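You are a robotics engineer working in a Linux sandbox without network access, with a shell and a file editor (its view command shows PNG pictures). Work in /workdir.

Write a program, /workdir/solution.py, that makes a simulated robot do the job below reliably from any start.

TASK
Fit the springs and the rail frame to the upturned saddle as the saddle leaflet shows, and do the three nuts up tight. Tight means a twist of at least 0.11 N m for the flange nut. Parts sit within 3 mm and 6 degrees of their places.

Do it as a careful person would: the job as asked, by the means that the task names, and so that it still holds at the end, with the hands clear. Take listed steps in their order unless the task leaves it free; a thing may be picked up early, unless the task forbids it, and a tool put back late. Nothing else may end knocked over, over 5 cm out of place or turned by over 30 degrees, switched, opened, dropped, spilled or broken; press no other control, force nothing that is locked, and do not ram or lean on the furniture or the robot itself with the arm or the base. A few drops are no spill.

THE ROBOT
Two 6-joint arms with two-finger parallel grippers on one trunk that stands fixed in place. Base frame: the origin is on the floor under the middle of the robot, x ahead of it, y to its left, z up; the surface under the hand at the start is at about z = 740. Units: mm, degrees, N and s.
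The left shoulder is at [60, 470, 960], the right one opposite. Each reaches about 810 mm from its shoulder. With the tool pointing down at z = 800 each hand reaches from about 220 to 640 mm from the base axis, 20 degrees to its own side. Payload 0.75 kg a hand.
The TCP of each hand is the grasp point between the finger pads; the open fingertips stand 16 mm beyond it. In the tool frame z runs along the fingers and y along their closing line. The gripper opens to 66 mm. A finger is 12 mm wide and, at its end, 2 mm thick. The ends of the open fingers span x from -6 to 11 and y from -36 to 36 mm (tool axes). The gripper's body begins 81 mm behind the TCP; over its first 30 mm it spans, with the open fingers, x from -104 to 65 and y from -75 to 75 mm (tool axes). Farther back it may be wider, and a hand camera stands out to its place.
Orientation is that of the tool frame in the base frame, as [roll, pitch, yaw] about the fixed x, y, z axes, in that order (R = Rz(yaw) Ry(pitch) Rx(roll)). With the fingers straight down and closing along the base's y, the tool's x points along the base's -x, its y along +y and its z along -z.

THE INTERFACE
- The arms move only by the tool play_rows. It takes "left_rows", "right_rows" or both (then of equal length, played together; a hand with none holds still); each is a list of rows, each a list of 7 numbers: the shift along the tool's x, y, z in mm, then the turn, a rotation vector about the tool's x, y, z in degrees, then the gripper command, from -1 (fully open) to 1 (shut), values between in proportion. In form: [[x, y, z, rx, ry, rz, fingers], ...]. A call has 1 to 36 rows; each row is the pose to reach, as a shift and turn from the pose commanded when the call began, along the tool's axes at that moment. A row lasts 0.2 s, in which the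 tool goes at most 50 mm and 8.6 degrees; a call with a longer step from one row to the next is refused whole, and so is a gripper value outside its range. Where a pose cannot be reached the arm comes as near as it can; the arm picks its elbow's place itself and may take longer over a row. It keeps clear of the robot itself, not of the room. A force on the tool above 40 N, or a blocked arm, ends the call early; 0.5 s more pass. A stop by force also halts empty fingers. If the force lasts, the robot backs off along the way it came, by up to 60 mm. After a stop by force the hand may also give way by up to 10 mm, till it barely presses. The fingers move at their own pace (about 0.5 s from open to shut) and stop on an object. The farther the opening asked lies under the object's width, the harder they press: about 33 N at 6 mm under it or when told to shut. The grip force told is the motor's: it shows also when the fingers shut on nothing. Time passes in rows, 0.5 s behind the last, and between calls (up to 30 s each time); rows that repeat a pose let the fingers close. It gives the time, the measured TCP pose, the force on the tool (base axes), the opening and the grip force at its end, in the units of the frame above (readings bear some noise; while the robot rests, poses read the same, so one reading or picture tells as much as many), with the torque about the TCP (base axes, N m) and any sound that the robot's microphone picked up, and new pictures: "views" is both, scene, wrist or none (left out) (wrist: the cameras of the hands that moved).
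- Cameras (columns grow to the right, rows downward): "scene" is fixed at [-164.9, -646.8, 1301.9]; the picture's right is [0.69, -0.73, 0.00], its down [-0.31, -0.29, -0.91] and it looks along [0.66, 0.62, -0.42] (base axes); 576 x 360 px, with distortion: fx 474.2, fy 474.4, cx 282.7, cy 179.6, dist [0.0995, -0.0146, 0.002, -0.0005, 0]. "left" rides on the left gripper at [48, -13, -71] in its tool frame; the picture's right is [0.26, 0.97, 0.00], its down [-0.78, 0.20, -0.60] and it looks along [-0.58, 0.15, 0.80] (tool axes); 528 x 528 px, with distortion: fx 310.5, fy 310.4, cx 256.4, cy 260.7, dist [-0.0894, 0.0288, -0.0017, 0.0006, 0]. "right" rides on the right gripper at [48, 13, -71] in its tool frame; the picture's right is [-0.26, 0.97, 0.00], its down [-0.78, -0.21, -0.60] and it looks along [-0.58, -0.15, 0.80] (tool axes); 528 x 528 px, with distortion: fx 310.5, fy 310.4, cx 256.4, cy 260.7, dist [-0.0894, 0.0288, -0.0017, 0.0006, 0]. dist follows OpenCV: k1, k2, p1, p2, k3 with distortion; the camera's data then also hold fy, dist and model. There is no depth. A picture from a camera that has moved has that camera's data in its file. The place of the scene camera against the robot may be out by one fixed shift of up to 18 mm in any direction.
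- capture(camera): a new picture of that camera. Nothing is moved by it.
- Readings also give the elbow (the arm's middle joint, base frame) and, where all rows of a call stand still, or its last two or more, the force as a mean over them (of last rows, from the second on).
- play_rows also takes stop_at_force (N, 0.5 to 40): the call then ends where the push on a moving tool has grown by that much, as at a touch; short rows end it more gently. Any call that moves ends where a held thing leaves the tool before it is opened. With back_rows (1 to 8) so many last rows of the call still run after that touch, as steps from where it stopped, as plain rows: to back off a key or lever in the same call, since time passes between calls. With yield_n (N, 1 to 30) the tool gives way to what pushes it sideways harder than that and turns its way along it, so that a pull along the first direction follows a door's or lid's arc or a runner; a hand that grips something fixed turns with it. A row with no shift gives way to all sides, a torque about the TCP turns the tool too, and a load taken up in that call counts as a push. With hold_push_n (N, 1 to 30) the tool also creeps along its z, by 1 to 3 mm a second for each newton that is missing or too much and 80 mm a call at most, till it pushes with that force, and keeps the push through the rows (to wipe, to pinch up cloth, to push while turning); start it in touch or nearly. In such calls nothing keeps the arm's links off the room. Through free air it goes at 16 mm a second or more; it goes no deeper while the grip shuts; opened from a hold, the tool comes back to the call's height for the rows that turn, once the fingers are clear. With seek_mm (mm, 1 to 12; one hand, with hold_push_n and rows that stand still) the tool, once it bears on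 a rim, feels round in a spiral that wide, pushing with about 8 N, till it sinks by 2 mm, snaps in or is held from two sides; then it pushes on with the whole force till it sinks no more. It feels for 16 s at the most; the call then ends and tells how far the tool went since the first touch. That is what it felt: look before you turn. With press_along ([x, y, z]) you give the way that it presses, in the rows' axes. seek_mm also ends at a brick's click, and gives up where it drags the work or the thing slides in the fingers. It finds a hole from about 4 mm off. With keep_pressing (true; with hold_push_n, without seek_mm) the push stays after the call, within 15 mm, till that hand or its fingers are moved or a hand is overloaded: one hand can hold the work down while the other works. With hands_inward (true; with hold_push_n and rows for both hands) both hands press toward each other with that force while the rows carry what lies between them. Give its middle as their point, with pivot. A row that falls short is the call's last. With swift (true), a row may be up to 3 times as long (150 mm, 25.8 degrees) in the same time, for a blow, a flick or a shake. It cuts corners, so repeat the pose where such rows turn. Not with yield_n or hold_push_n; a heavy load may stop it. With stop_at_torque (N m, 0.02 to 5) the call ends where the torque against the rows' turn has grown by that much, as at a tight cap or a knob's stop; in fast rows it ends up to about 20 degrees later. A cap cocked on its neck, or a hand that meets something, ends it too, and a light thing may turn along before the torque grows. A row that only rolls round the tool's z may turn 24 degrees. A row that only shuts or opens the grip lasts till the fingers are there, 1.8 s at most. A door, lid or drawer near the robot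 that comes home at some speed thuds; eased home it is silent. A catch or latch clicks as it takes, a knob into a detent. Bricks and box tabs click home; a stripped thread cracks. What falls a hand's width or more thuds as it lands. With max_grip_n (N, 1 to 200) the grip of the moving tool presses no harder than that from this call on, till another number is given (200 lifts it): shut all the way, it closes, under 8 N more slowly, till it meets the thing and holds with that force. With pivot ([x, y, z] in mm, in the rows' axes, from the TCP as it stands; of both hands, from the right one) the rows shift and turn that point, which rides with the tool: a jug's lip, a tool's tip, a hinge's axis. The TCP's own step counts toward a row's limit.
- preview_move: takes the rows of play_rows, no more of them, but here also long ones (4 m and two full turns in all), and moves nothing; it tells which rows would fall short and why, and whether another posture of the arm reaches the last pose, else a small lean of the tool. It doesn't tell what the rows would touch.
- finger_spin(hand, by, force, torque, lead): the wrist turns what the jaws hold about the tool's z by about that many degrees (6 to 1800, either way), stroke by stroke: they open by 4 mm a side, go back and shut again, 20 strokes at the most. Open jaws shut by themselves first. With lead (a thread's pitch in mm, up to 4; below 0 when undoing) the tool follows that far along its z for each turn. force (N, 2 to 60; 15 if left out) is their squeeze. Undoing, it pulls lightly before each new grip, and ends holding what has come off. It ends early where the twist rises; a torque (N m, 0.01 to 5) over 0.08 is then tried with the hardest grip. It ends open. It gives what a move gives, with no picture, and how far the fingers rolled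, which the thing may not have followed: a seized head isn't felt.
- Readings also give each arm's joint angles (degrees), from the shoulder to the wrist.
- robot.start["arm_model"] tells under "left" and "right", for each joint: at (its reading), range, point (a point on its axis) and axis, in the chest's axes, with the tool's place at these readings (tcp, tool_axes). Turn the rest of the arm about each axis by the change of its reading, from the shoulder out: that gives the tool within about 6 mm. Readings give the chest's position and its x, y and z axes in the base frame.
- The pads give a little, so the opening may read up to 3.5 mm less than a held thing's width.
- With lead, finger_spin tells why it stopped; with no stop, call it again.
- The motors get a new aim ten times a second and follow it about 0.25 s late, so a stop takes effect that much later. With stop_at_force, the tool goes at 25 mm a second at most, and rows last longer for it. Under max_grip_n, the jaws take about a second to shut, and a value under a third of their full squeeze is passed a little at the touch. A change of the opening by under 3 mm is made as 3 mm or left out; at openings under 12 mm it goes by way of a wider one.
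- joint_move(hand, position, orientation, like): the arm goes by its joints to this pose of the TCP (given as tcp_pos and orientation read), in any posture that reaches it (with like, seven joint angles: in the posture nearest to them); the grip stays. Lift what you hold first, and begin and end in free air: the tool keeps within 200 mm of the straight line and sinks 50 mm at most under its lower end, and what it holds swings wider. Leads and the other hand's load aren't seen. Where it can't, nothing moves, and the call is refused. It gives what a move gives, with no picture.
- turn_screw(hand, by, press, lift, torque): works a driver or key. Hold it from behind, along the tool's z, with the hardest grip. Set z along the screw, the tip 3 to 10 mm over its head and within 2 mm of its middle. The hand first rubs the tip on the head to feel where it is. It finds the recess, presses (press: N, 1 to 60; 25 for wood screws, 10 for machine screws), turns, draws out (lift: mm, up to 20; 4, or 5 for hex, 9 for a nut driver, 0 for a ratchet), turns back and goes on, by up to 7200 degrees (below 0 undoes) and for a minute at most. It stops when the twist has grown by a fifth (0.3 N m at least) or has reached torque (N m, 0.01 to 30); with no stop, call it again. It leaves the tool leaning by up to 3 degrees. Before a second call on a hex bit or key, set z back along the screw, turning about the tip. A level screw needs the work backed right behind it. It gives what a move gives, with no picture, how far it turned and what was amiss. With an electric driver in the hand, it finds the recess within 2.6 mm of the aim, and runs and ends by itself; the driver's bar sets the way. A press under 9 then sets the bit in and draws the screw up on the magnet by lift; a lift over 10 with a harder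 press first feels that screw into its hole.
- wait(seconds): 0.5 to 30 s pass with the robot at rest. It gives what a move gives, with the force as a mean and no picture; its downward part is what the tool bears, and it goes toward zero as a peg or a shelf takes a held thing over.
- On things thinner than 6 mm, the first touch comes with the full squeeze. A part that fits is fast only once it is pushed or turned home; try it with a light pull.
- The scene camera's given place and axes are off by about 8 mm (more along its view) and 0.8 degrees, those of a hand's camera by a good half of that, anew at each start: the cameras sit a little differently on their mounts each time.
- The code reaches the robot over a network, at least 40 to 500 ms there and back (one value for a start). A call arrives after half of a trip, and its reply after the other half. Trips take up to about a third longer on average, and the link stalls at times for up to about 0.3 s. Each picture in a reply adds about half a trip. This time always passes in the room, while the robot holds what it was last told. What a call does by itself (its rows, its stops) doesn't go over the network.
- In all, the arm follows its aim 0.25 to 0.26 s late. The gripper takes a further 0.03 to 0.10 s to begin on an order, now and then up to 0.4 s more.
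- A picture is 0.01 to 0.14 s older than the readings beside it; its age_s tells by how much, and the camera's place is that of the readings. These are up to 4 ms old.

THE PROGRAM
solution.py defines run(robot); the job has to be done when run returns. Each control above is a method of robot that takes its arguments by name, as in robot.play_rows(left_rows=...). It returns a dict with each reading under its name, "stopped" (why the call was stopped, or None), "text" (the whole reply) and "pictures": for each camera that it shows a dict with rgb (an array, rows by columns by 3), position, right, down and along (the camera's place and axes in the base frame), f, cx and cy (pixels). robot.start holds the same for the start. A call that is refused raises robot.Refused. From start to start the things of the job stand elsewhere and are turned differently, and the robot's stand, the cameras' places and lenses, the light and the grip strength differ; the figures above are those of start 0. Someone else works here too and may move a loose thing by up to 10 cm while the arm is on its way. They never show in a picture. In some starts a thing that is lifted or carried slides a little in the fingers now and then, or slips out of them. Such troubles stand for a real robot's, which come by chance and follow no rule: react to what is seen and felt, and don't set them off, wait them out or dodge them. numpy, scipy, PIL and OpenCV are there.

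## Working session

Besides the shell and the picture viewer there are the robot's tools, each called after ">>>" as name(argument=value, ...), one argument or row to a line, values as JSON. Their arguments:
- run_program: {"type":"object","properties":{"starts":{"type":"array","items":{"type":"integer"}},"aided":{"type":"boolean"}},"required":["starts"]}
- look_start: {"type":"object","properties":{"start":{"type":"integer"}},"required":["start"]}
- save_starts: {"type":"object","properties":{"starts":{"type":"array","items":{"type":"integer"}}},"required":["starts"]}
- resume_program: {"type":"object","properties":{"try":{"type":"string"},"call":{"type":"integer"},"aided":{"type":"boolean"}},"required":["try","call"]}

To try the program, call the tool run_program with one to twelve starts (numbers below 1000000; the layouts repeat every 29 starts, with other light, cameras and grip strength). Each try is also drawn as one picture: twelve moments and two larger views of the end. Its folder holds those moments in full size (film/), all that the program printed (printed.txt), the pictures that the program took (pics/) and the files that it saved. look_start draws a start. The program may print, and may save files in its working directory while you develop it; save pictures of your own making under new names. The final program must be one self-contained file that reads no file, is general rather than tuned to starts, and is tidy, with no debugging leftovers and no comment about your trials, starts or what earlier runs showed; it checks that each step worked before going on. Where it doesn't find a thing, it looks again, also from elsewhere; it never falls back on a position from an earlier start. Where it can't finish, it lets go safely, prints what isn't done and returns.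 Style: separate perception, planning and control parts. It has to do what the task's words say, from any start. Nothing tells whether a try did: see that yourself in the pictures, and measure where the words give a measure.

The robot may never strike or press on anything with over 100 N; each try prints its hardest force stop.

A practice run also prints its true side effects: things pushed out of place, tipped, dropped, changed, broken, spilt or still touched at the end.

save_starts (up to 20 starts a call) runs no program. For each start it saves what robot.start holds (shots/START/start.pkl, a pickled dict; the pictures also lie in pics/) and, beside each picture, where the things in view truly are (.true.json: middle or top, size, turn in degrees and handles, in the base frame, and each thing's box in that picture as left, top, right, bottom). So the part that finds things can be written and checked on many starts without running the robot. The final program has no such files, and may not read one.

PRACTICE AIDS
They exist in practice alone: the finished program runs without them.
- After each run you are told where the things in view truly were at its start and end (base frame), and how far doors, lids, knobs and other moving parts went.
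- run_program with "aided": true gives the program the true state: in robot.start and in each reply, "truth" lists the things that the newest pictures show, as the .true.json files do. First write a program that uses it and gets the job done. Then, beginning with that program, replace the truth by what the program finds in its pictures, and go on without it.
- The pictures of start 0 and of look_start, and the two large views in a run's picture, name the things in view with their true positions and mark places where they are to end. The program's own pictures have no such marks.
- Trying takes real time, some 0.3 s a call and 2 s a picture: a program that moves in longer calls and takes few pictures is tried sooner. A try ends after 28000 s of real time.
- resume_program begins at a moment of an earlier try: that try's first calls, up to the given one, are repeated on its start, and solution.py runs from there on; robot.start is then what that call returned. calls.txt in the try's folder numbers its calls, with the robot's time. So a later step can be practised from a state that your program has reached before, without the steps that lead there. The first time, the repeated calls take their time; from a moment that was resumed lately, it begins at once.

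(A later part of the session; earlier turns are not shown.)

```bash
cd /workdir && cat src/30_picture.py && cat dev/t_mount4.py dev/t_mount2.py dev/off.py
```

```text
class Body:
    """Solids that move as one. Its pose is None while its place is unknown."""

    def __init__(self, solids, where=None):
        self.solids, self.pose = solids, where
        self.sharp = solids[0].look != COIL     # whether its outline is fine enough to steer by

    def outline(self, eye):
        local = carry(inverse(self.pose), eye)
        pieces = [solid.outline(local) for solid in self.solids]
        looks = np.repeat([solid.look for solid in self.solids], [len(points) for points, _ in pieces])
        points, normals = (np.concatenate(column) for column in zip(*pieces))
        return carry(self.pose, points), normals @ self.pose[:3, :3].T, looks

    def strikes(self, eye, rays):
        local, turned = carry(inverse(self.pose), eye), rays @ self.pose[:3, :3]
        return [(solid.look, solid.strike(local, turned)) for solid in self.solids]

    def surface(self):
        points, radii = (np.concatenate(column) for column in zip(*(solid.surface() for solid in self.solids)))
        return carry(self.pose, points), radii

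    def at(self, where):
        return Body(self.solids, where)


# ======================================================================================
# Perception: pictures, their edges, and poses fitted to the edges
# ======================================================================================


class Picture:
    """A hand camera's picture. Its pose (x right, y down, z along the view) is set from outside."""

    def __init__(self, data):
        self.size = np.array(np.shape(data["rgb"])[1::-1])
        self.focal = np.array([data["f"], data.get("fy", data["f"])], float)
        self.centre = np.array([data["cx"], data["cy"]], float)
        self.dist = np.array(data.get("dist", np.zeros(5)), float)
        self.pose = np.eye(4)
        self.free = np.ones(self.size[::-1], bool)      # where the fingers are not
        self.wood, self.evidence = 0.4, {}              # the warmth of the board in it; layers made from that
        red, green, blue = cv2.split(cv2.GaussianBlur(np.asarray(data["rgb"], np.float32), (0, 0), 0.6))
        self.bright, self.blue = (red + green) / 2 + 12, blue + 12
        self.yellow = 2.1 * np.log(green + 12) - 1.1 * np.log(red + 12) - np.log(self.blue)     # high on brass, not on leather

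    @property
    def eye(self):
        return self.pose[:3, 3]

    @cached_property
    def warm(self):
        """High on brass, middling on wood and leather, low on iron and steel, in light and shade alike."""
        return np.log(self.bright / self.blue)

    def coil_layers(self, width):
        """With gaps of that many pixels closed: the warmth, and the depth of the fine pattern."""
        brush = cv2.getStructuringElement(cv2.MORPH_ELLIPSE, (int(width) | 1,) * 2)
        level = np.log(self.bright + 12)
        pattern = cv2.morphologyEx(level, cv2.MORPH_CLOSE, brush) - cv2.morphologyEx(level, cv2.MORPH_OPEN, brush)
        return cv2.morphologyEx(self.warm, cv2.MORPH_OPEN, brush), pattern

    def project(self, points):
        """Pixels of points; points that are not well ahead of the lens land far outside."""
        local = (np.asarray(points, float) - self.eye) @ self.pose[:3, :3]
        depth = np.maximum(local[..., 2], 1e-3)
        x, y = local[..., 0] / depth, local[..., 1] / depth
        r2 = x * x + y * y
        ahead = r2 < 2.6
        x, y, r2 = np.where(ahead, x, 0), np.where(ahead, y, 0), np.where(ahead, r2, 0)
        k1, k2, p1, p2, k3 = self.dist
        gain = 1 + r2 * (k1 + r2 * (k2 + r2 * k3))
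        bent = np.stack([x * gain + 2 * p1 * x * y + p2 * (r2 + 2 * x * x),
                         y * gain + 2 * p2 * x * y + p1 * (r2 + 2 * y * y)], -1)
        return np.where(ahead[..., None], bent * self.focal + self.centre, -1e4)

    def rays(self, pixels):
        matrix = np.array([[self.focal[0], 0, self.centre[0]], [0, self.focal[1], self.centre[1]], [0, 0, 1]])
        flat = cv2.undistortPointsIter(np.asarray(pixels, float).reshape(-1, 1, 2), matrix, self.dist,
                                       None, None, (cv2.TERM_CRITERIA_COUNT, 12, 0)).reshape(-1, 2)
        return unit(np.c_[flat, np.ones(len(flat))]) @ self.pose[:3, :3].T

    def framed(self, pixels, border=4):
        return np.all((pixels >= border) & (pixels < self.size - 1 - border), -1)

    def shows(self, pixels):
        column, row = np.moveaxis(np.clip(np.rint(pixels), 0, self.size - 1).astype(int), -1, 0)
        return self.framed(pixels) & self.free[row, column]

    @staticmethod
    def sample(layer, pixels):
        pixels = pixels.astype(np.float32)
        return cv2.remap(layer, pixels[..., 0], pixels[..., 1], cv2.INTER_LINEAR, borderMode=cv2.BORDER_REPLICATE)

    def edge_strength(self, pixels, looks, grain):
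        """Along each row of pixels (half a grain apart, going outward): how much it looks like that edge."""
        def slope(layer, relative):
            values = self.sample(layer, pixels)
            return (values[:, 2:] - values[:, :-2]) / (cv2.blur(values, (21, 1))[:, 1:-1] + 8 if relative else 1)

        def soft(layer):
            return cv2.GaussianBlur(layer, (0, 0), 0.7 * grain)

        rise = coil = wire = slope(self.bright, True)
        warming = rise - slope(self.blue, True)
        contrast = 0.3 * np.abs(rise)
        if np.any((looks == COIL) | (looks == WIRE)):
            warmth, pattern = self.coil_layers(np.clip(7 * grain, 7, 25))
            coil = 1.5 * slope(soft(warmth), False) - 0.4 * slope(soft(pattern), False)
            shine = np.log(self.sample(soft(self.blue), pixels) + 20)
            wire = 0.5 * (shine - cv2.blur(shine, (15, 1)))[:, 1:-1]
        return np.choose(looks[:, None], [rise, -rise, warming + 0.4 * rise + 0.5 * contrast,
                                          1.3 * warming + contrast * np.clip(1 + 40 * warming, 0, 1),
                                          -1.3 * warming + contrast * np.clip(1 - 40 * warming, 0, 1),
                                          coil, wire, rise, np.abs(rise)])


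class Edges:
    """Outline points in one picture, each with the edges found across it."""

    CANDIDATES, FAINTEST, CLEAR = 3, 0.02, 0.07

    def __init__(self, picture, points, normals, looks, owners=None):
        self.picture, self.points, self.normals, self.looks, self.owners = picture, points, normals, looks, owners
        self.pixels = picture.project(points)
        across = (picture.project(points + 0.05 * normals) - self.pixels) / 0.05
        scale, rough = np.maximum(np.linalg.norm(across, axis=1), 1e-3), (looks == COIL) | (looks == WIRE)
        self.grain = max(1.0, 0.9 * np.median(scale[rough])) if rough.any() else 1.0    # springs have no fine outline
        self.scale = scale / np.where(rough, self.grain, 1.0)
        self.across = across / self.scale[:, None]

    def search(self, reach):
        """The offsets of the strongest edges within reach (pixels), and the trust in each."""
        if not len(self.points):
            return np.zeros((2, 0, self.CANDIDATES))
        steps = np.arange(-2 * reach - 8, 2 * reach + 9) / 2
        strength = self.picture.edge_strength(self.pixels[:, None] + steps[:, None] * self.across[:, None],
                                              self.looks, self.grain)
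        strength = cv2.GaussianBlur(strength, (5, 1), 1.0)[:, 6:-6]
        before, here, after = strength[:, :-2], strength[:, 1:-1], strength[:, 2:]
        peaks = np.where((here >= before) & (here > after) & (here > self.FAINTEST), here, 0)
        places = steps[8:-8] + 0.25 * (after - before) / np.maximum(2 * here - before - after, 1e-9)
        best = np.argsort(-peaks, axis=1)[:, :self.CANDIDATES]
        strengths = np.take_along_axis(peaks, best, 1)
        trust = np.minimum(strengths / self.CLEAR, 1) * np.sqrt(strengths / np.maximum(strengths[:, :1], 1e-6))
        return np.where(strengths > 0, np.take_along_axis(places, best, 1), 1e3), trust

    def brightness(self, offset):
        """The mean brightness that many pixels outside the outline."""
        return self.picture.sample(self.picture.bright, (self.pixels + offset * self.across)[None]).mean()

    def slopes(self, centre):
        """Pixels that the outline moves per mm of shift and per degree of turn about centre."""
        return self.scale[:, None] * np.c_[self.normals, np.radians(np.cross(self.points - centre, self.normals))]


def clear_edges(picture, bodies, others):
    """The bodies' outlines where they are in the picture, unhidden and not inside their own body."""
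    outlines = [body.outline(picture.eye) for body in bodies]
    owners = np.repeat(np.arange(len(bodies)), [len(outline[0]) for outline in outlines])
    points, normals, looks = (np.concatenate(column) for column in zip(*outlines))
    keep = np.flatnonzero(picture.shows(picture.project(points)))
    depth = np.linalg.norm(points[keep] - picture.eye, axis=1)
    beside = points[keep] + normals[keep] * (0.7 + 2.0 * depth / picture.focal[0])[:, None]
    rays, clear = unit(beside - picture.eye), np.ones(len(keep), bool)
    for index, body in enumerate(list(bodies) + list(others)):
        for look, struck in body.strikes(picture.eye, rays):
            alike = (looks[keep] == look) & (look != LIGHT) & ((owners[keep] == index) | (look == COIL))
            behind = (struck > depth - 0.5) | ((looks[keep] >= WIRE) & (owners[keep] == index))
            clear &= behind & ~(alike & np.isfinite(struck))
    against_room = (rays[:, 2] > -0.25) & (looks[keep] < COIL)      # the room may be of any colour
    looks[keep[against_room]] = CREASE
    keep = keep[clear]
    return Edges(picture, points[keep], normals[keep], looks[keep], owners[keep])


class Fit:
    """The poses near `starts` whose outlines lie best on edges.

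    sight(*poses) gives pairs of Edges and their slopes; the columns of `spread` are one-sigma twists.
    share: the part of the outline that lies on an edge; count: its points; covariance: of the twists.
    """

    GUESSES, POINT_WEIGHT = 500, 0.7

    def __init__(self, sight, starts, spread):
        self.sight, self.starts, self.spread = sight, starts, spread
        self.steps, self.information = np.zeros(spread.shape[1]), np.eye(spread.shape[1])
        self.share, self.count = 0.0, 0
        reach = self._look(None)
        if reach > 5:
            self._search(reach)
            self._look(5)
        for tolerances in ((3.0, 2.0, 1.5), (1.2, 1.0, 1.0)):
            if self.count:
                self.steps = self._descend(self.steps, tolerances)
                self._look(4)
        if self.count:
            self.steps = self._descend(self.steps, (1.0, 1.0))
            self.share = float(np.mean(self._match(self.steps[None], 1.5)[1]))
        self.pose = self.poses[0]
        self.covariance = spread @ np.linalg.inv(self.information) @ spread.T
        self.support = self.share * self.count

    @property
    def poses(self):
        return [nudged(start, twist) for start, twist in zip(self.starts, (self.spread @ self.steps).reshape(-1, 6))]

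    def _look(self, reach):
        self.origin = self.steps
        views = self.sight(*self.poses)
        self.slopes = np.concatenate([slopes for _, slopes in views]) @ self.spread
        self.count = len(self.slopes)
        if not self.count:
            return 0
        reach = reach or int(np.clip(2.5 * np.percentile(np.linalg.norm(self.slopes, axis=1), 85) + 1, 4, 40))
        self.offsets, self.trust = np.concatenate([edges.search(reach) for edges, _ in views], 1)
        return reach

    def _match(self, steps, tolerance, every=1):
        misses = self.offsets[::every] - ((steps - self.origin) @ self.slopes[::every].T)[..., None]
        weights = self.trust[::every] / (1 + (misses / tolerance) ** 2) ** 2
        best = np.argmax(weights, -1)[..., None]
        return np.take_along_axis(misses, best, -1)[..., 0], np.take_along_axis(weights, best, -1)[..., 0]

    def _descend(self, steps, tolerances):
        for tolerance in tolerances:
            misses, weights = (row[0] for row in self._match(steps[None], tolerance))
            weights = weights * self.POINT_WEIGHT / tolerance ** 2
            self.information = np.eye(len(steps)) + self.slopes.T @ (self.slopes * weights[:, None])
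            steps = steps + np.linalg.solve(self.information, self.slopes.T @ (weights * misses) - steps)
        return steps

    def _search(self, reach):
        guesses = np.random.default_rng(0).normal(0, 1.15, (self.GUESSES, len(self.steps)))
        guesses[0] = 0
        wide = 1.5 + reach / 6
        scores = self._match(guesses, wide, 1 + self.count // 250)[1].sum(1)
        tolerances = np.geomspace(wide, 1.5, 7)
        ends = np.array([self._descend(guess, tolerances) for guess in guesses[np.argsort(-scores)[:8]]])
        self.steps = ends[np.argmax(self._match(ends, 2.0)[1].sum(1) - 0.5 * np.sum(ends ** 2, 1))]


def fit_body(body, pictures, others, spread):
    def sight(where):
        views = [clear_edges(picture, [body.at(where)], others) for picture in pictures]
        return [(edges, edges.slopes(where[:3, 3])) for edges in views]

    return Fit(sight, [body.pose], spread)


from t_mount2 import *
rows=[]
for d in sorted(glob.glob('/workdir/runs/02[2357]_start*')):
    r=d.split('/')[-1].replace('start','')
    for side in ('left','right'):
        V=views_of(r,side); M=MOUNTS[side]; t=time.time(); ms=[fit_mount(side,V[:k]) for k in (1,3,6)]; t=time.time()-t
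        old=[e for e in getlog(r) if e['kind']=='see' and e['side']==side][-1]['mount']
        ds=[length((m-ms[-1])[:3,3]) for m in ms[:2]+[old]]; rows.append(ds)
        if max(ds)>0.8: print(r,side,f(ds),f((inverse(M)@ms[-1])[:3,3]))
print(np.mean(rows,0),t)
from off import *
def views_of(r,side,count=6):
    L=getlog(r); out=[]
    for e in L:
        if e['kind']=='call' and e['stem'].endswith(side) and e['reply'][side+'_opening']>60 and len(out)<count:
            d=json.load(open(e['stem']+'.json')); d['rgb']=np.ascontiguousarray(cv2.imread(e['stem']+'.png')[...,::-1]); q=Picture(d); q.rgb=d['rgb']
            out.append((q,e['reply'][side+'_opening']))
    return out
def fit_from(side,views,start,spread):
    def sight(mount):
        pairs = []
        for picture, opening in views:
            picture = copy.copy(picture)
            picture.pose, outlines = mount, []
            for mirror, shift in finger_frames(opening):
                ridges = (FINGER_RIDGES + shift) * mirror
                for a, b in ridges:
                    line = along(a, b, 1.2)
                    outlines.append(grazing(line, unit(b - a), line - ridges.mean((0, 1)), picture.eye, 0))
            points, normals = (np.concatenate(column) for column in zip(*outlines))
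            keep = picture.framed(picture.project(points))
            edges = Edges(picture, points[keep], normals[keep], np.full(keep.sum(), IRON))
            pairs.append((edges, -edges.slopes(picture.eye)))
        return pairs
    return Fit(sight,[start],spread)
if __name__=='__main__':
  rows=[]
  for d in sorted(glob.glob('/workdir/runs/02[2357]_start*')):
    r=d.split('/')[-1].replace('start','')
    for side in ('left','right'):
        V=views_of(r,side); M=MOUNTS[side]; old=fit_mount(side,V)
        fits=[fit_from(side,V[:1],M@pose(z*Z_AXIS),np.diag([3,3,3,.3,.3,.3])) for z in (0,-7,7,-14,14)]; one=max(fits,key=lambda f:f.share)
        fin=fit_from(side,V,pose(one.pose[:3,3],M[:3,:3]),np.diag([3,3,3,.3,.3,.3]))
        loc=(inverse(M)@fin.pose)[:3,3]; rows.append(np.r_[loc,fin.share])
        dd=length((fin.pose-old.pose)[:3,3]); d1=length((fin.pose-one.pose)[:3,3])
        if dd>0.5 or d1>1 or fin.share<0.7: print(r,side,'old %.2f'%old.share,'starts',f([x.share for x in fits],2),'final %.2f'%fin.share,f(loc),'vs old %.1f one %.1f'%(dd,d1))
  rows=np.array(rows); print(len(rows),rows.mean(0),rows.std(0),np.abs(rows).max(0),rows[:,3].min())
import sys,time,pickle,json,glob; sys.path.insert(0,'/workdir/dev')
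import load; load.load(globals(),'99')
from draw import overlay
from sheet import sheet
from hooks import f
np.set_printoptions(precision=2,suppress=True,linewidth=200)
KINDS={k.name:k for k in (LOWER_CUP,UPPER_CUP,LARGE_SPRING,NOSE_SPRING,FRAME,BRACE,NUT)}
def rundir(r): return sorted(glob.glob(f'/workdir/runs/{r}*'))[-1] if '_' not in r else '/workdir/runs/%s_start%s'%tuple(r.split('_'))
def getlog(r):
    d=rundir(r); fh=open(d+'/log.pkl','rb'); out=[]
    while True:
        try: out.append(pickle.load(fh))
        except Exception: break
    calls=[e['call'] for e in out if e['kind']=='call' and e['args'].get('views')]
    files=sorted(glob.glob(d+'/pics/*t.png'),key=lambda p:int(p.split('/')[-1].split('_')[0]))[-len(calls):]
    M=dict(zip(calls,files))
    for e in out: e['stem']=M.get(e['call'],'')[:-4]
    return out
def mkpic(e):
    stem=e['stem']
    d=json.load(open(stem+'.json')); d['rgb']=np.ascontiguousarray(cv2.imread(stem+'.png')[...,::-1]); q=Picture(d); q.rgb=d['rgb']; q.pose=e['pose']; q.wood=e['wood']; q.n=e['call']; q.side=e['side']
    q.free=free_of_fingers(q,e['mount'],e['opening']); q.e=e; return q
def mkscene(e):
    S=Scene(); S.saddle.pose=e['saddle']
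    for n,P,fitted in e['parts']:
        p=Part(KINDS[n],P); (S.fitted if fitted else S.loose).append(p)
        if fitted: p.place=inverse(S.saddle.pose)@P
    return S
def heldof(e): return [Part(KINDS[e['held']],e['pose']@inverse(e['mount'])@e['hold'])] if e['held'] else []
def pics(r,ns=None): return [mkpic(e) for e in getlog(r) if e['kind']=='see' and (ns is None or e['call'] in ns)]
def truth(k):
    T={}
    for fn in glob.glob(f'/workdir/shots/{k%29}/pics/*.true.json'):
        for t in json.load(open(fn))['things']: T[(t['name'],tuple(t['centre']))]=t
    B=[np.array(c) for n,c in T if n=='saddle board'][0]; B[2]=749
    return [(n,np.array(c)-B,t.get('yaw'),t.get('tilt')) for (n,c),t in T.items()]
def zoom(q,bodies,others,c,r,size=300,text=''):
    d=length(q.eye-c); u=q.project(np.array(c,float)); s=size/(2*310*r/d)
    M=np.array([[s,0,size/2-s*u[0]],[0,s,size/2-s*u[1]]]); im=cv2.warpAffine(q.rgb,M,(size,size),flags=cv2.INTER_CUBIC)
    if bodies:
        E=clear_edges(q,bodies,others); off,tr=E.search(4)
        for k in range(len(off)):
            w=tr[k]/(1+(off[k]/1.5)**2)**2; p=M@np.r_[E.pixels[k],1]
            cv2.circle(im,tuple(np.rint(p*8).astype(int)),10,(0,255,0) if w.max()>.25 else (255,0,255),-1,cv2.LINE_AA,3)
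            if tr[k,0]>0.3: cv2.line(im,tuple(np.rint(p*8).astype(int)),tuple(np.rint(M@np.r_[E.pixels[k]+off[k,0]*E.across[k],1]*8).astype(int)),(255,0,0),1,cv2.LINE_AA,3)
    cv2.putText(im,f'{q.n} d{d:.0f} {text}',(3,14),0,.45,(255,255,0),1,cv2.LINE_AA); return im
def tile(ims,cols,path='/workdir/tmp/a.png'):
    ims=list(ims); ims+=[np.zeros_like(ims[0])]*(-len(ims)%cols)
    cv2.imwrite(path,np.vstack([np.hstack(ims[k:k+cols]) for k in range(0,len(ims),cols)])[...,::-1])
```

```bash
cd /workdir && cat src/80_arm.py src/85_handling.py
```

```text
# ======================================================================================
# Control: one arm
# ======================================================================================


class Setback(Exception):
    """A step did not go as planned."""


def grip_for(opening):
    return float(np.clip(1 - 2 * opening / FULL_OPENING, -1, 1))


class Lag:
    """How far each joint stays behind its aim: by its sag, and by its friction while it moves."""

    SPREAD, SCATTER, MOST = 0.15, 0.2, 0.6

    def __init__(self):
        self.bias, self.doubt = np.zeros(6), np.full(6, self.SPREAD ** 2)
        self.borne, self.astray = np.zeros(6), False

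    def sag(self, joints):
        upper, hand = np.cos(np.radians([joints[1], joints[1] + joints[2] + joints[4]]))
        return self.bias - self.borne + (0, -0.4 - 1.1 * upper, -0.37, 0, -0.33 * hand, 0)

    @staticmethod
    def friction(joints):
        return np.array([0.1, 0.4 + 0.5 * np.cos(np.radians(joints[1])), 0.33, 0.09, 0.17, 0.07])

    def moved(self, change):
        """What was learnt holds near one posture only."""
        kept = np.exp(-length(change[:5]) / 80)
        self.bias, self.doubt = kept * self.bias, kept ** 2 * self.doubt + (1 - kept ** 2) * self.SPREAD ** 2

    def learn(self, aim, joints, heading):
        surprise, friction = aim - joints - self.sag(joints), self.friction(joints)
        surprise -= np.where(heading != 0, heading * friction, np.clip(surprise, -friction - 0.2, friction + 0.2))
        gain = self.doubt / (self.doubt + self.SCATTER ** 2)
        self.bias = np.clip(self.bias + gain * np.clip(surprise, -0.8, 0.8), -self.MOST, self.MOST)
        self.doubt = np.where(heading != 0, 1 - gain, 1) * self.doubt + 0.05 ** 2

    def taken_over(self, joints):
        """After a stop the robot takes the measured pose for its aim, and bears the sag by itself."""
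        self.borne, self.astray = self.borne + self.sag(joints), True


class Arm:
    """Moves an arm to true poses on the board, in spite of its friction and its false readings."""

    def __init__(self, robot, side, scene):
        self.robot, self.side, self.scene = robot, side, scene
        self.linkage, self.hand = Linkage(robot.start, side), HANDS[side]
        self.mount, self.finger_views, self.wood = MOUNTS[side], [], 0.4
        self.errors, self.oriented = ArmErrors(self.linkage, self.mount, np.eye(4)), False
        self.joints = self.linkage.solve(read_pose(robot.start, side))
        self.lag, self.grip, self.held, self.hold = Lag(), -1.0, None, None
        self.aim = self.joints + self.lag.sag(self.joints)
        self._read(robot.start)

    # ---- poses

    @property
    def tool(self):
        return self.tool_for(self.joints)

    @property
    def tip(self):
        return carry(self.tool, FINGERTIP)

    @property
    def shoulder(self):
        return carry(self.errors.base, self.linkage.shoulder)

    @property
    def twist(self):
        """The torque against a clockwise turn of the hand, in N m."""
        return -float(np.dot(self.reply[self.side + "_torque"], self.linkage.tool(self.joints)[:3, 2]))

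    def tool_for(self, joints):
        return self.errors.camera(joints) @ inverse(self.mount)

    def joints_for(self, tool):
        return self.errors.joints_for(tool @ self.mount)

    # ---- calls

    def _call(self, control, **arguments):
        try:
            self._read(getattr(self.robot, control)(**arguments))
        except self.robot.Refused as refusal:
            raise Setback(f"the {self.side} arm refused a move: {refusal}") from None

    def _read(self, reply):
        joints = self.linkage.solve(read_pose(reply, self.side))
        self.errors.moved(joints - self.joints)
        self.reply, self.joints = reply, joints
        self.opening = float(reply[self.side + "_opening"])

    def _play(self, aims, **options):
        """Sends joint aims as rows. Tells whether all were played."""
        origin = inverse(self.linkage.tool(self.aim))
        steps = [origin @ self.linkage.tool(aim) for aim in aims]
        rows = [[*map(float, step[:3, 3]), *map(float, rotvec_of(step)), self.grip] for step in steps]
        self._call("play_rows", **{self.side + "_rows": rows}, **options)
        whole = not self.reply["stopped"] and "out of reach" not in self.reply["text"]
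        self.aim = np.array(aims[-1])
        if not whole:
            self.aim = self.joints.copy()
            self.lag.taken_over(self.joints)
        return whole

    def jump(self, tool):
        """Goes by the joints through free air; after that the motors' aim is known exactly."""
        joints = self.joints_for(tool)
        aim = joints + Lag().sag(joints)
        target = self.linkage.tool(aim)
        angles = Rotation.from_matrix(target[:3, :3]).as_euler("xyz", degrees=True)
        self._call("joint_move", hand=self.side, position=target[:3, 3].tolist(), orientation=angles.tolist(),
                   like=[float(angle) for angle in self.reply[self.side + "_joint angles"]])
        self.lag, self.aim = Lag(), aim

    def follow(self, path, step=30.0, swing_step=6.2, opening=None, look=False, learn=True, **options):
        """Follows joint angles, leading each joint by its friction, and then lets the friction go slack.

        The fingers go to `opening` first. Tells whether the arm got to the end.
        """
        rows = paced(self.linkage, path, step, swing_step)
        self.lag.moved(rows[-1] - self.joints)
        heading, mark, aims = np.zeros(6), self.joints, []
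        if opening is not None:
            self.grip, aims = grip_for(opening), [self.aim]
        aims += self._giving_in()
        for joints in rows:
            moving = np.abs(joints - mark) > 0.04
            heading, mark = np.where(moving, np.sign(joints - mark), heading), np.where(moving, joints, mark)
            aims.append(joints + self.lag.sag(joints) + heading * self.lag.friction(joints))
        arrival = aims[-1]
        aims += [arrival, arrival, rows[-1] + self.lag.sag(rows[-1])]
        pieces = np.array_split(aims, 1 + (len(aims) - 1) // 36)
        for piece in pieces:
            views = {"views": "wrist"} if look and piece is pieces[-1] else {}
            if not self._play(piece, **views, **options):
                return False
        if learn:
            self.lag.learn(arrival, self.joints, heading)
        return True

    def _giving_in(self):
        """Aims that lead back to where the arm is, if something has held it far from its aim."""
        slack = self.joints + self.lag.sag(self.joints)
        apart = twist_between(self.linkage.tool(self.aim), self.linkage.tool(slack))
        return list(paced(self.linkage, [self.aim, slack], 30.0, 6.0)) if length(apart / (25, 25, 25, 4, 4, 4)) > 1 else []

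    def _proceed(self, path, options):
        if not self.follow(path, **options):
            raise Setback(f"the {self.side} arm was stopped on its way ({self.reply['stopped'] or 'out of reach'})")
        return self.see() if options.get("look") else None

    def go(self, tool, **options):
        """Goes along a straight line."""
        path = straight_path(self, self.tool, tool)
        if np.abs(path[-1] - path[0]).max() > 100:
            raise Setback(f"the {self.side} arm would have to swing round close to the work")
        return self._proceed(path, options)

    def travel(self, tool, margin=20.0, **options):
        """Goes to a pose over whatever is in the way."""
        path = way_over(self, tool, self.scene.obstacles(), margin)
        picture = self._proceed(path, options)
        if length((self.tool - self.tool_for(path[-1]))[:3, 3]) > 25:
            raise Setback(f"something holds the {self.side} arm back")
        return picture

    def rise(self, height, look=False):
        """Goes up into free air, and there regains a known aim if that was lost."""
        astray = self.lag.astray
        picture = self.go(within_reach(self, raised(self.tool, height)), step=12, learn=False, look=look and not astray)
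        if astray:
            self.jump(self.tool)
        return self.look() if look and astray else picture

    def _joint_slopes(self, point):
        """For each joint, how far a point of the hand shifts per degree, and the joint's axis."""
        _, points, axes = self.linkage.chain(self.joints + self.errors.offset)
        points, axes = carry(self.errors.base, points), axes @ self.errors.base[:3, :3].T
        return np.radians(np.cross(axes, point - points)), axes

    def _move_joints(self, change, **options):
        return self._proceed([self.joints, self.joints + change], {"look": True, "learn": False, **options})

    def nudge(self, point, shift, twist=0.0):
        """Shifts a point of the hand a little sideways by the wrist alone, whose friction is least."""
        shifts, axes = self._joint_slopes(point)
        change = np.linalg.lstsq(np.c_[shifts[3:, :2], axes[3:, 2]].T, np.r_[shift[:2], twist], rcond=None)[0]
        return self._move_joints(np.r_[0, 0, 0, np.clip(change, -3, 3)])

    def dip_way(self, point):
        """Where a point of the hand goes for each mm of a dip."""
        shift = self._joint_slopes(point)[0][1]
        return shift / -shift[2]

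    def dip(self, point, depth):
        """Lowers a point of the hand by the shoulder alone, so that it keeps to one arc however the joint sticks."""
        return self._move_joints(np.eye(6)[1] * depth / -self._joint_slopes(point)[0][1, 2], step=3)

    def turn_on(self, change):
        """Moves the joints' aim on by a change, whatever holds them back."""
        return self._play([self.aim + change] * 2)

    def set_opening(self, opening):
        self.grip = grip_for(opening)
        self._play([self.aim])

    # ---- seeing

    def picture(self):
        """The picture of the last reply, at the pose that the readings suggest."""
        picture = Picture(self.reply["pictures"][self.side])
        if self.opening > 60 and self.held is None and len(self.finger_views) < 6:
            self.finger_views.append((copy.copy(picture), self.opening))
            self.mount = fit_mount(self.side, self.finger_views)
        picture.pose = self.errors.camera(self.joints)
        picture.free = free_of_fingers(picture, self.mount, self.opening)
        return picture

    def see(self):
        """The picture of the last reply, placed by what it shows of the board."""
        picture, errors = self.picture(), self.errors
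        fit = self.scene.locate_camera(picture, errors.spread(self.joints), self._held_before)
        if fit.count > 150 and fit.share < 0.36:
            errors = errors.doubting_base(10, 3)
            fit = self.scene.locate_camera(picture, errors.spread(self.joints), self._held_before)
            if fit.share < 0.45:
                self.oriented = False
                raise Setback("the board is not where it was")
        if fit.share >= 0.36 and fit.support > 25:
            self.errors, picture.pose = errors, fit.pose
            errors.learn(self.joints, fit)
            self.scene.follow_saddle(fit)
        self.scene.judge_wood(picture, self.wood)
        self.wood = picture.wood
        return picture

    def _held_before(self, camera):
        return [self.held.at(camera @ inverse(self.mount) @ self.hold)] if self.held else []

    def look(self, place=True):
        self._play([self.aim], views="wrist")
        return self.see() if place else None

    def find_board(self):
        """Looks for the saddle in the last picture, with no knowledge of where the board is."""
        picture, best = self.picture(), None
        picture.pose = self.linkage.tool(self.joints) @ self.mount
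        for _, saddle in saddle_guesses(picture):
            errors = ArmErrors(self.linkage, self.mount, self.scene.saddle.pose @ inverse(saddle)).doubting_base(10, 5)
            picture.pose = errors.camera(self.joints)
            fit = self.scene.locate_camera(picture, errors.spread(self.joints))
            if fit.share > 0.52 and fit.support > (best[0].support if best else 160):
                best = fit, errors
        if best:
            self.errors, self.oriented = best[1], True
            self.errors.learn(self.joints, best[0])


# ======================================================================================
# Control: taking a part and putting it in its place
# ======================================================================================


class Handling:
    """One arm's work on one part, along a planned move."""

    # How far a part may sit off in the fingers, along and about the tool's axes: as taken, and after a slide.
    # A slide cannot be seen on a spring, which looks the same a coil further on, or on the small nut.
    USUAL_PLAY = [(1.0, 0.4, 1.0, 1.0, 2.5, 1.0), (3.0, 0.5, 3.0, 1.5, 8.0, 3.0)]
    PLAY = {NUT: [(0.6, 0.4, 0.5, 1.0, 1.0, 1.0)],
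            **dict.fromkeys((LARGE_SPRING, NOSE_SPRING), [(0.3, 0.4, 0.3, 0.8, 0.3, 0.3)])}
    UNSEEN_SLIDE = 7.5

    def __init__(self, move):
        self.move, self.arm, self.scene, self.part = move, move.arm, move.arm.scene, move.source.part
        self.kind, self.grips = self.part.kind, move.source.grips
        self.steady_hold, self.anchor, self.place = None, None, None
        self.aimed = move.source.where @ move.grip      # the tool's pose at the berth in hand

    # ---- taking

    def take(self):
        arm, part, grip = self.arm, self.part, self.move.grip
        part.pose = self.move.source.where
        arm.grip = -1.0
        self._resight(arm.travel(within_reach(arm, self._before_grip(55)), 25, look=True), 4.0)
        arm.grip = grip_for(self.grips.opening)
        cover = part.surface()[0][:, 2].max() - carry(part.pose @ grip, FINGERTIP)[2]
        self._resight(arm.go(self._before_grip(np.clip(cover + 5, 10, 18)), step=15, look=True), 1.5, close=True)
        target = part.pose @ grip
        for attempt in range(3):
            arm.go(target, step=8, learn=attempt == 0)
            if length((inverse(target) @ arm.tool)[:3, 3] * (0.8, 0.5, 1)) < 1.5:
                break
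        arm.set_opening(0)
        self.scene.loose.remove(part)
        arm.held, arm.hold = part, inverse(arm.tool) @ part.pose
        arm.hold[1, 3] = inverse(grip)[1, 3]
        self.steady_hold = arm.hold
        self._check_grip()
        self._find_in_hand(arm.rise(30, look=True))

    def _before_grip(self, distance):
        """The tool that far from its grip: along the part's own axis if it stands, even aslant, else straight above."""
        way = self.part.pose[:3, 2] if self.part.pose[2, 2] > 0.7 else Z_AXIS
        return shifted(self.part.pose @ self.move.grip, distance * way)

    def _resight(self, picture, doubt, close=False):
        fit = self.scene.pin_down(self.part, [picture], doubt)
        standing_spring = not self.part.sharp and not self.part.lying
        glinting = 0.2 if self.kind is NUT and self.part.lying else 0.1 * (close and standing_spring)
        if fit.share < self.part.least_share - glinting:
            raise Setback(f"the {self.kind.name} is not where it was")
        if self.part.sharp or standing_spring or unit(fit.pose[:3, 3] - picture.eye)[2] < -0.75:
            self.part.pose = fit.pose

    @property
    def gripped(self):
        return self.arm.held is self.part and -4.5 < self.arm.opening - self.grips.width < 3.0

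    def _check_grip(self):
        if not self.gripped:
            raise Setback(f"the {self.kind.name} is not held rightly")

    def _find_in_hand(self, picture):
        """Measures how the part sits in the fingers, also if it has slid. Tells whether it was seen there."""
        arm = self.arm
        self._check_grip()
        tool = picture.pose @ inverse(arm.mount)
        where = tool @ nudged(arm.hold, 0.5 * twist_between(arm.hold, self.steady_hold))

        def fit_within(sigmas):
            spread = np.kron(np.eye(2), tool[:3, :3]) * sigmas
            spread[:3] += np.radians(np.cross(spread[3:].T, where[:3, 3] - carry(tool, FINGERTIP))).T
            return fit_body(self.part.at(where), [picture], self.scene.bodies(), spread)

        fits = [fit_within(sigmas) for sigmas in self.PLAY.get(self.kind, self.USUAL_PLAY)]
        near, wide = fits[0], fits[-1]
        if wide.share > max(near.share + 0.12, self.kind.least_share) and wide.support > near.support:
            arm.hold = self.steady_hold = inverse(tool) @ wide.pose
        elif near.share > 0.8 * self.kind.least_share:
            arm.hold = inverse(tool) @ near.pose
        return max(near.share, wide.share) > 0.7 * self.kind.least_share

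    # ---- putting

    def put_on(self, step):
        """Puts the part on the saddle and lets go. Gives a picture of the place."""
        try:
            self._head_for(self.scene.saddle, self.move.goal, step.gates[0] - step.drop + 18)
        finally:
            step.tried |= length(self._offset[:2]) < 60     # from here, a part that slips may fall onto its stud
        for gate in step.gates:
            self._thread(gate - step.drop)
        self._lower(4.0)
        self._let_go()
        self.scene.saddle_touched()
        return self.arm.rise(35, look=True)

    def set_down(self, goal):
        """Stands the part on the board."""
        self._head_for(self.scene.board, goal, 40)
        self._align(9, 4.0)
        self._lower(1.0)
        self._let_go()
        self.scene.loose.append(self.part)
        self._resight(self.arm.rise(45, look=True), 2.0)

    def tip_out(self):
        """Lets the part go aslant just over the board, so that it falls on its other side."""
        self._head_for(self.scene.board, self.move.goal, 30)
        self.arm.go(self._tool_for(0), step=10)
        self._let_go()
        self.arm.rise(45)

    def _head_for(self, anchor, goal, height):
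        self.anchor, self.place = anchor, inverse(anchor.pose) @ goal
        self.place = pose(self.place[:3, 3], turn(swing(self.place[:3, 2], Z_AXIS) * (anchor is self.scene.saddle))
                          @ self.place[:3, :3])
        self.aimed = goal @ self.move.grip
        self.arm.travel(self._tool_for(height * Z_AXIS), 12 if self.part.sharp else 18)

    def _goal(self, shift):
        return shifted(self.anchor.pose @ self.place, shift)

    def _tool_for(self, shift):
        return within_reach(self.arm, self._goal(shift) @ inverse(self.arm.hold))

    @property
    def _where(self):
        return self.arm.tool @ self.arm.hold

    @property
    def _offset(self):
        """Of the held part from its place."""
        return self._where[:3, 3] - self._goal(0)[:3, 3]

    @property
    def _height(self):
        """Over its place, of whichever eye of the held part is the last to get onto its stud."""
        eyes = np.array(EYES.get(self.kind, [(0, 0, 0)]), float)
        return float(np.max((carry(self._where, eyes) - carry(self._goal(0), eyes))[:, 2] + eyes[:, 2]))

    def _align(self, height, tolerance, line=lambda height: height * Z_AXIS):
        """Brings the part to about a height over its place, and there onto a line that leads to it."""
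        arm = self.arm
        picture = arm.go(self._tool_for(line(height)), step=10, look=True)
        for tries_left in range(5, -1, -1):
            self._find_in_hand(picture)
            miss = twist_between(self._where, self._goal(line(self._offset[2])))
            twist = miss[5] if self.kind.period > 60 else 0.0
            posed = -2.5 < self._offset[2] - height < 4 and length(miss[3:5]) < 3
            if (posed and length(np.r_[miss[:2], twist]) < tolerance) or not tries_left:
                break
            if posed and length(miss[:2]) < 4:
                picture = arm.nudge(self._where[:3, 3], miss[:3], twist)
            else:
                picture = arm.go(self._tool_for(line(height)), step=10, look=True)
        if length(miss[:2]) > tolerance + 3:
            raise Setback(f"the {self.kind.name} cannot be brought over its place")

    def _thread(self, gate):
        """Gets the part over what it meets at the height `gate`, trying round about if it does not go.

        A spring that stops just over its place time after time is home, and has slid in the fingers.
        """
        arm, ahead = self.arm, bearing(-self.arm.tool[:3, 0])
        tolerance, search, passed, play = (0.7, 1.1, 3.5, 4.5) if self.part.sharp else (1.2, 2.2, 2.3, 7.0)
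        asides = [np.zeros(3)] + [search * spin(2, ahead + angle)[:, 0] for angle in (0, 180, 60, 240, 120, 300)]
        for failures, aside in enumerate(asides):
            way = arm.dip_way(self._goal(gate * Z_AXIS)[:3, 3])
            self._align(gate + 4.5, tolerance, lambda height: aside + (gate - 1) * Z_AXIS + (gate - 1 - height) * way)
            seen = self._dip(self._height - gate + 9)
            if seen and -passed <= self._height - gate < -1.2:
                seen = self._dip(8)
            home = not self.part.sharp and failures > 2 and self._height < self.UNSEEN_SLIDE
            if (home or (seen and self._height < gate - passed)) and length(self._offset[:2]) < play:
                return
            arm.rise(gate + 8 - self._offset[2])
        raise Setback(f"the {self.kind.name} does not go onto its stud")

    def _dip(self, depth):
        self.scene.saddle_touched()
        return self._find_in_hand(self.arm.dip(self._where[:3, 3], depth))

    def _lower(self, slack):
        """Lowers the part to its place, pushing a little more if it stops short."""
        for push in (0, 4):
            if self._offset[2] > slack * (0.5 if push == 0 else 1):
                self.scene.saddle_touched()
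                self._find_in_hand(self.arm.go(self._tool_for(-push * Z_AXIS), step=6, learn=False, look=True))

    def _let_go(self):
        arm = self.arm
        self.part.pose = self._where
        arm.follow([arm.joints, arm.joints], learn=False)
        arm.set_opening(self.grips.opening)
        arm.held = None
```

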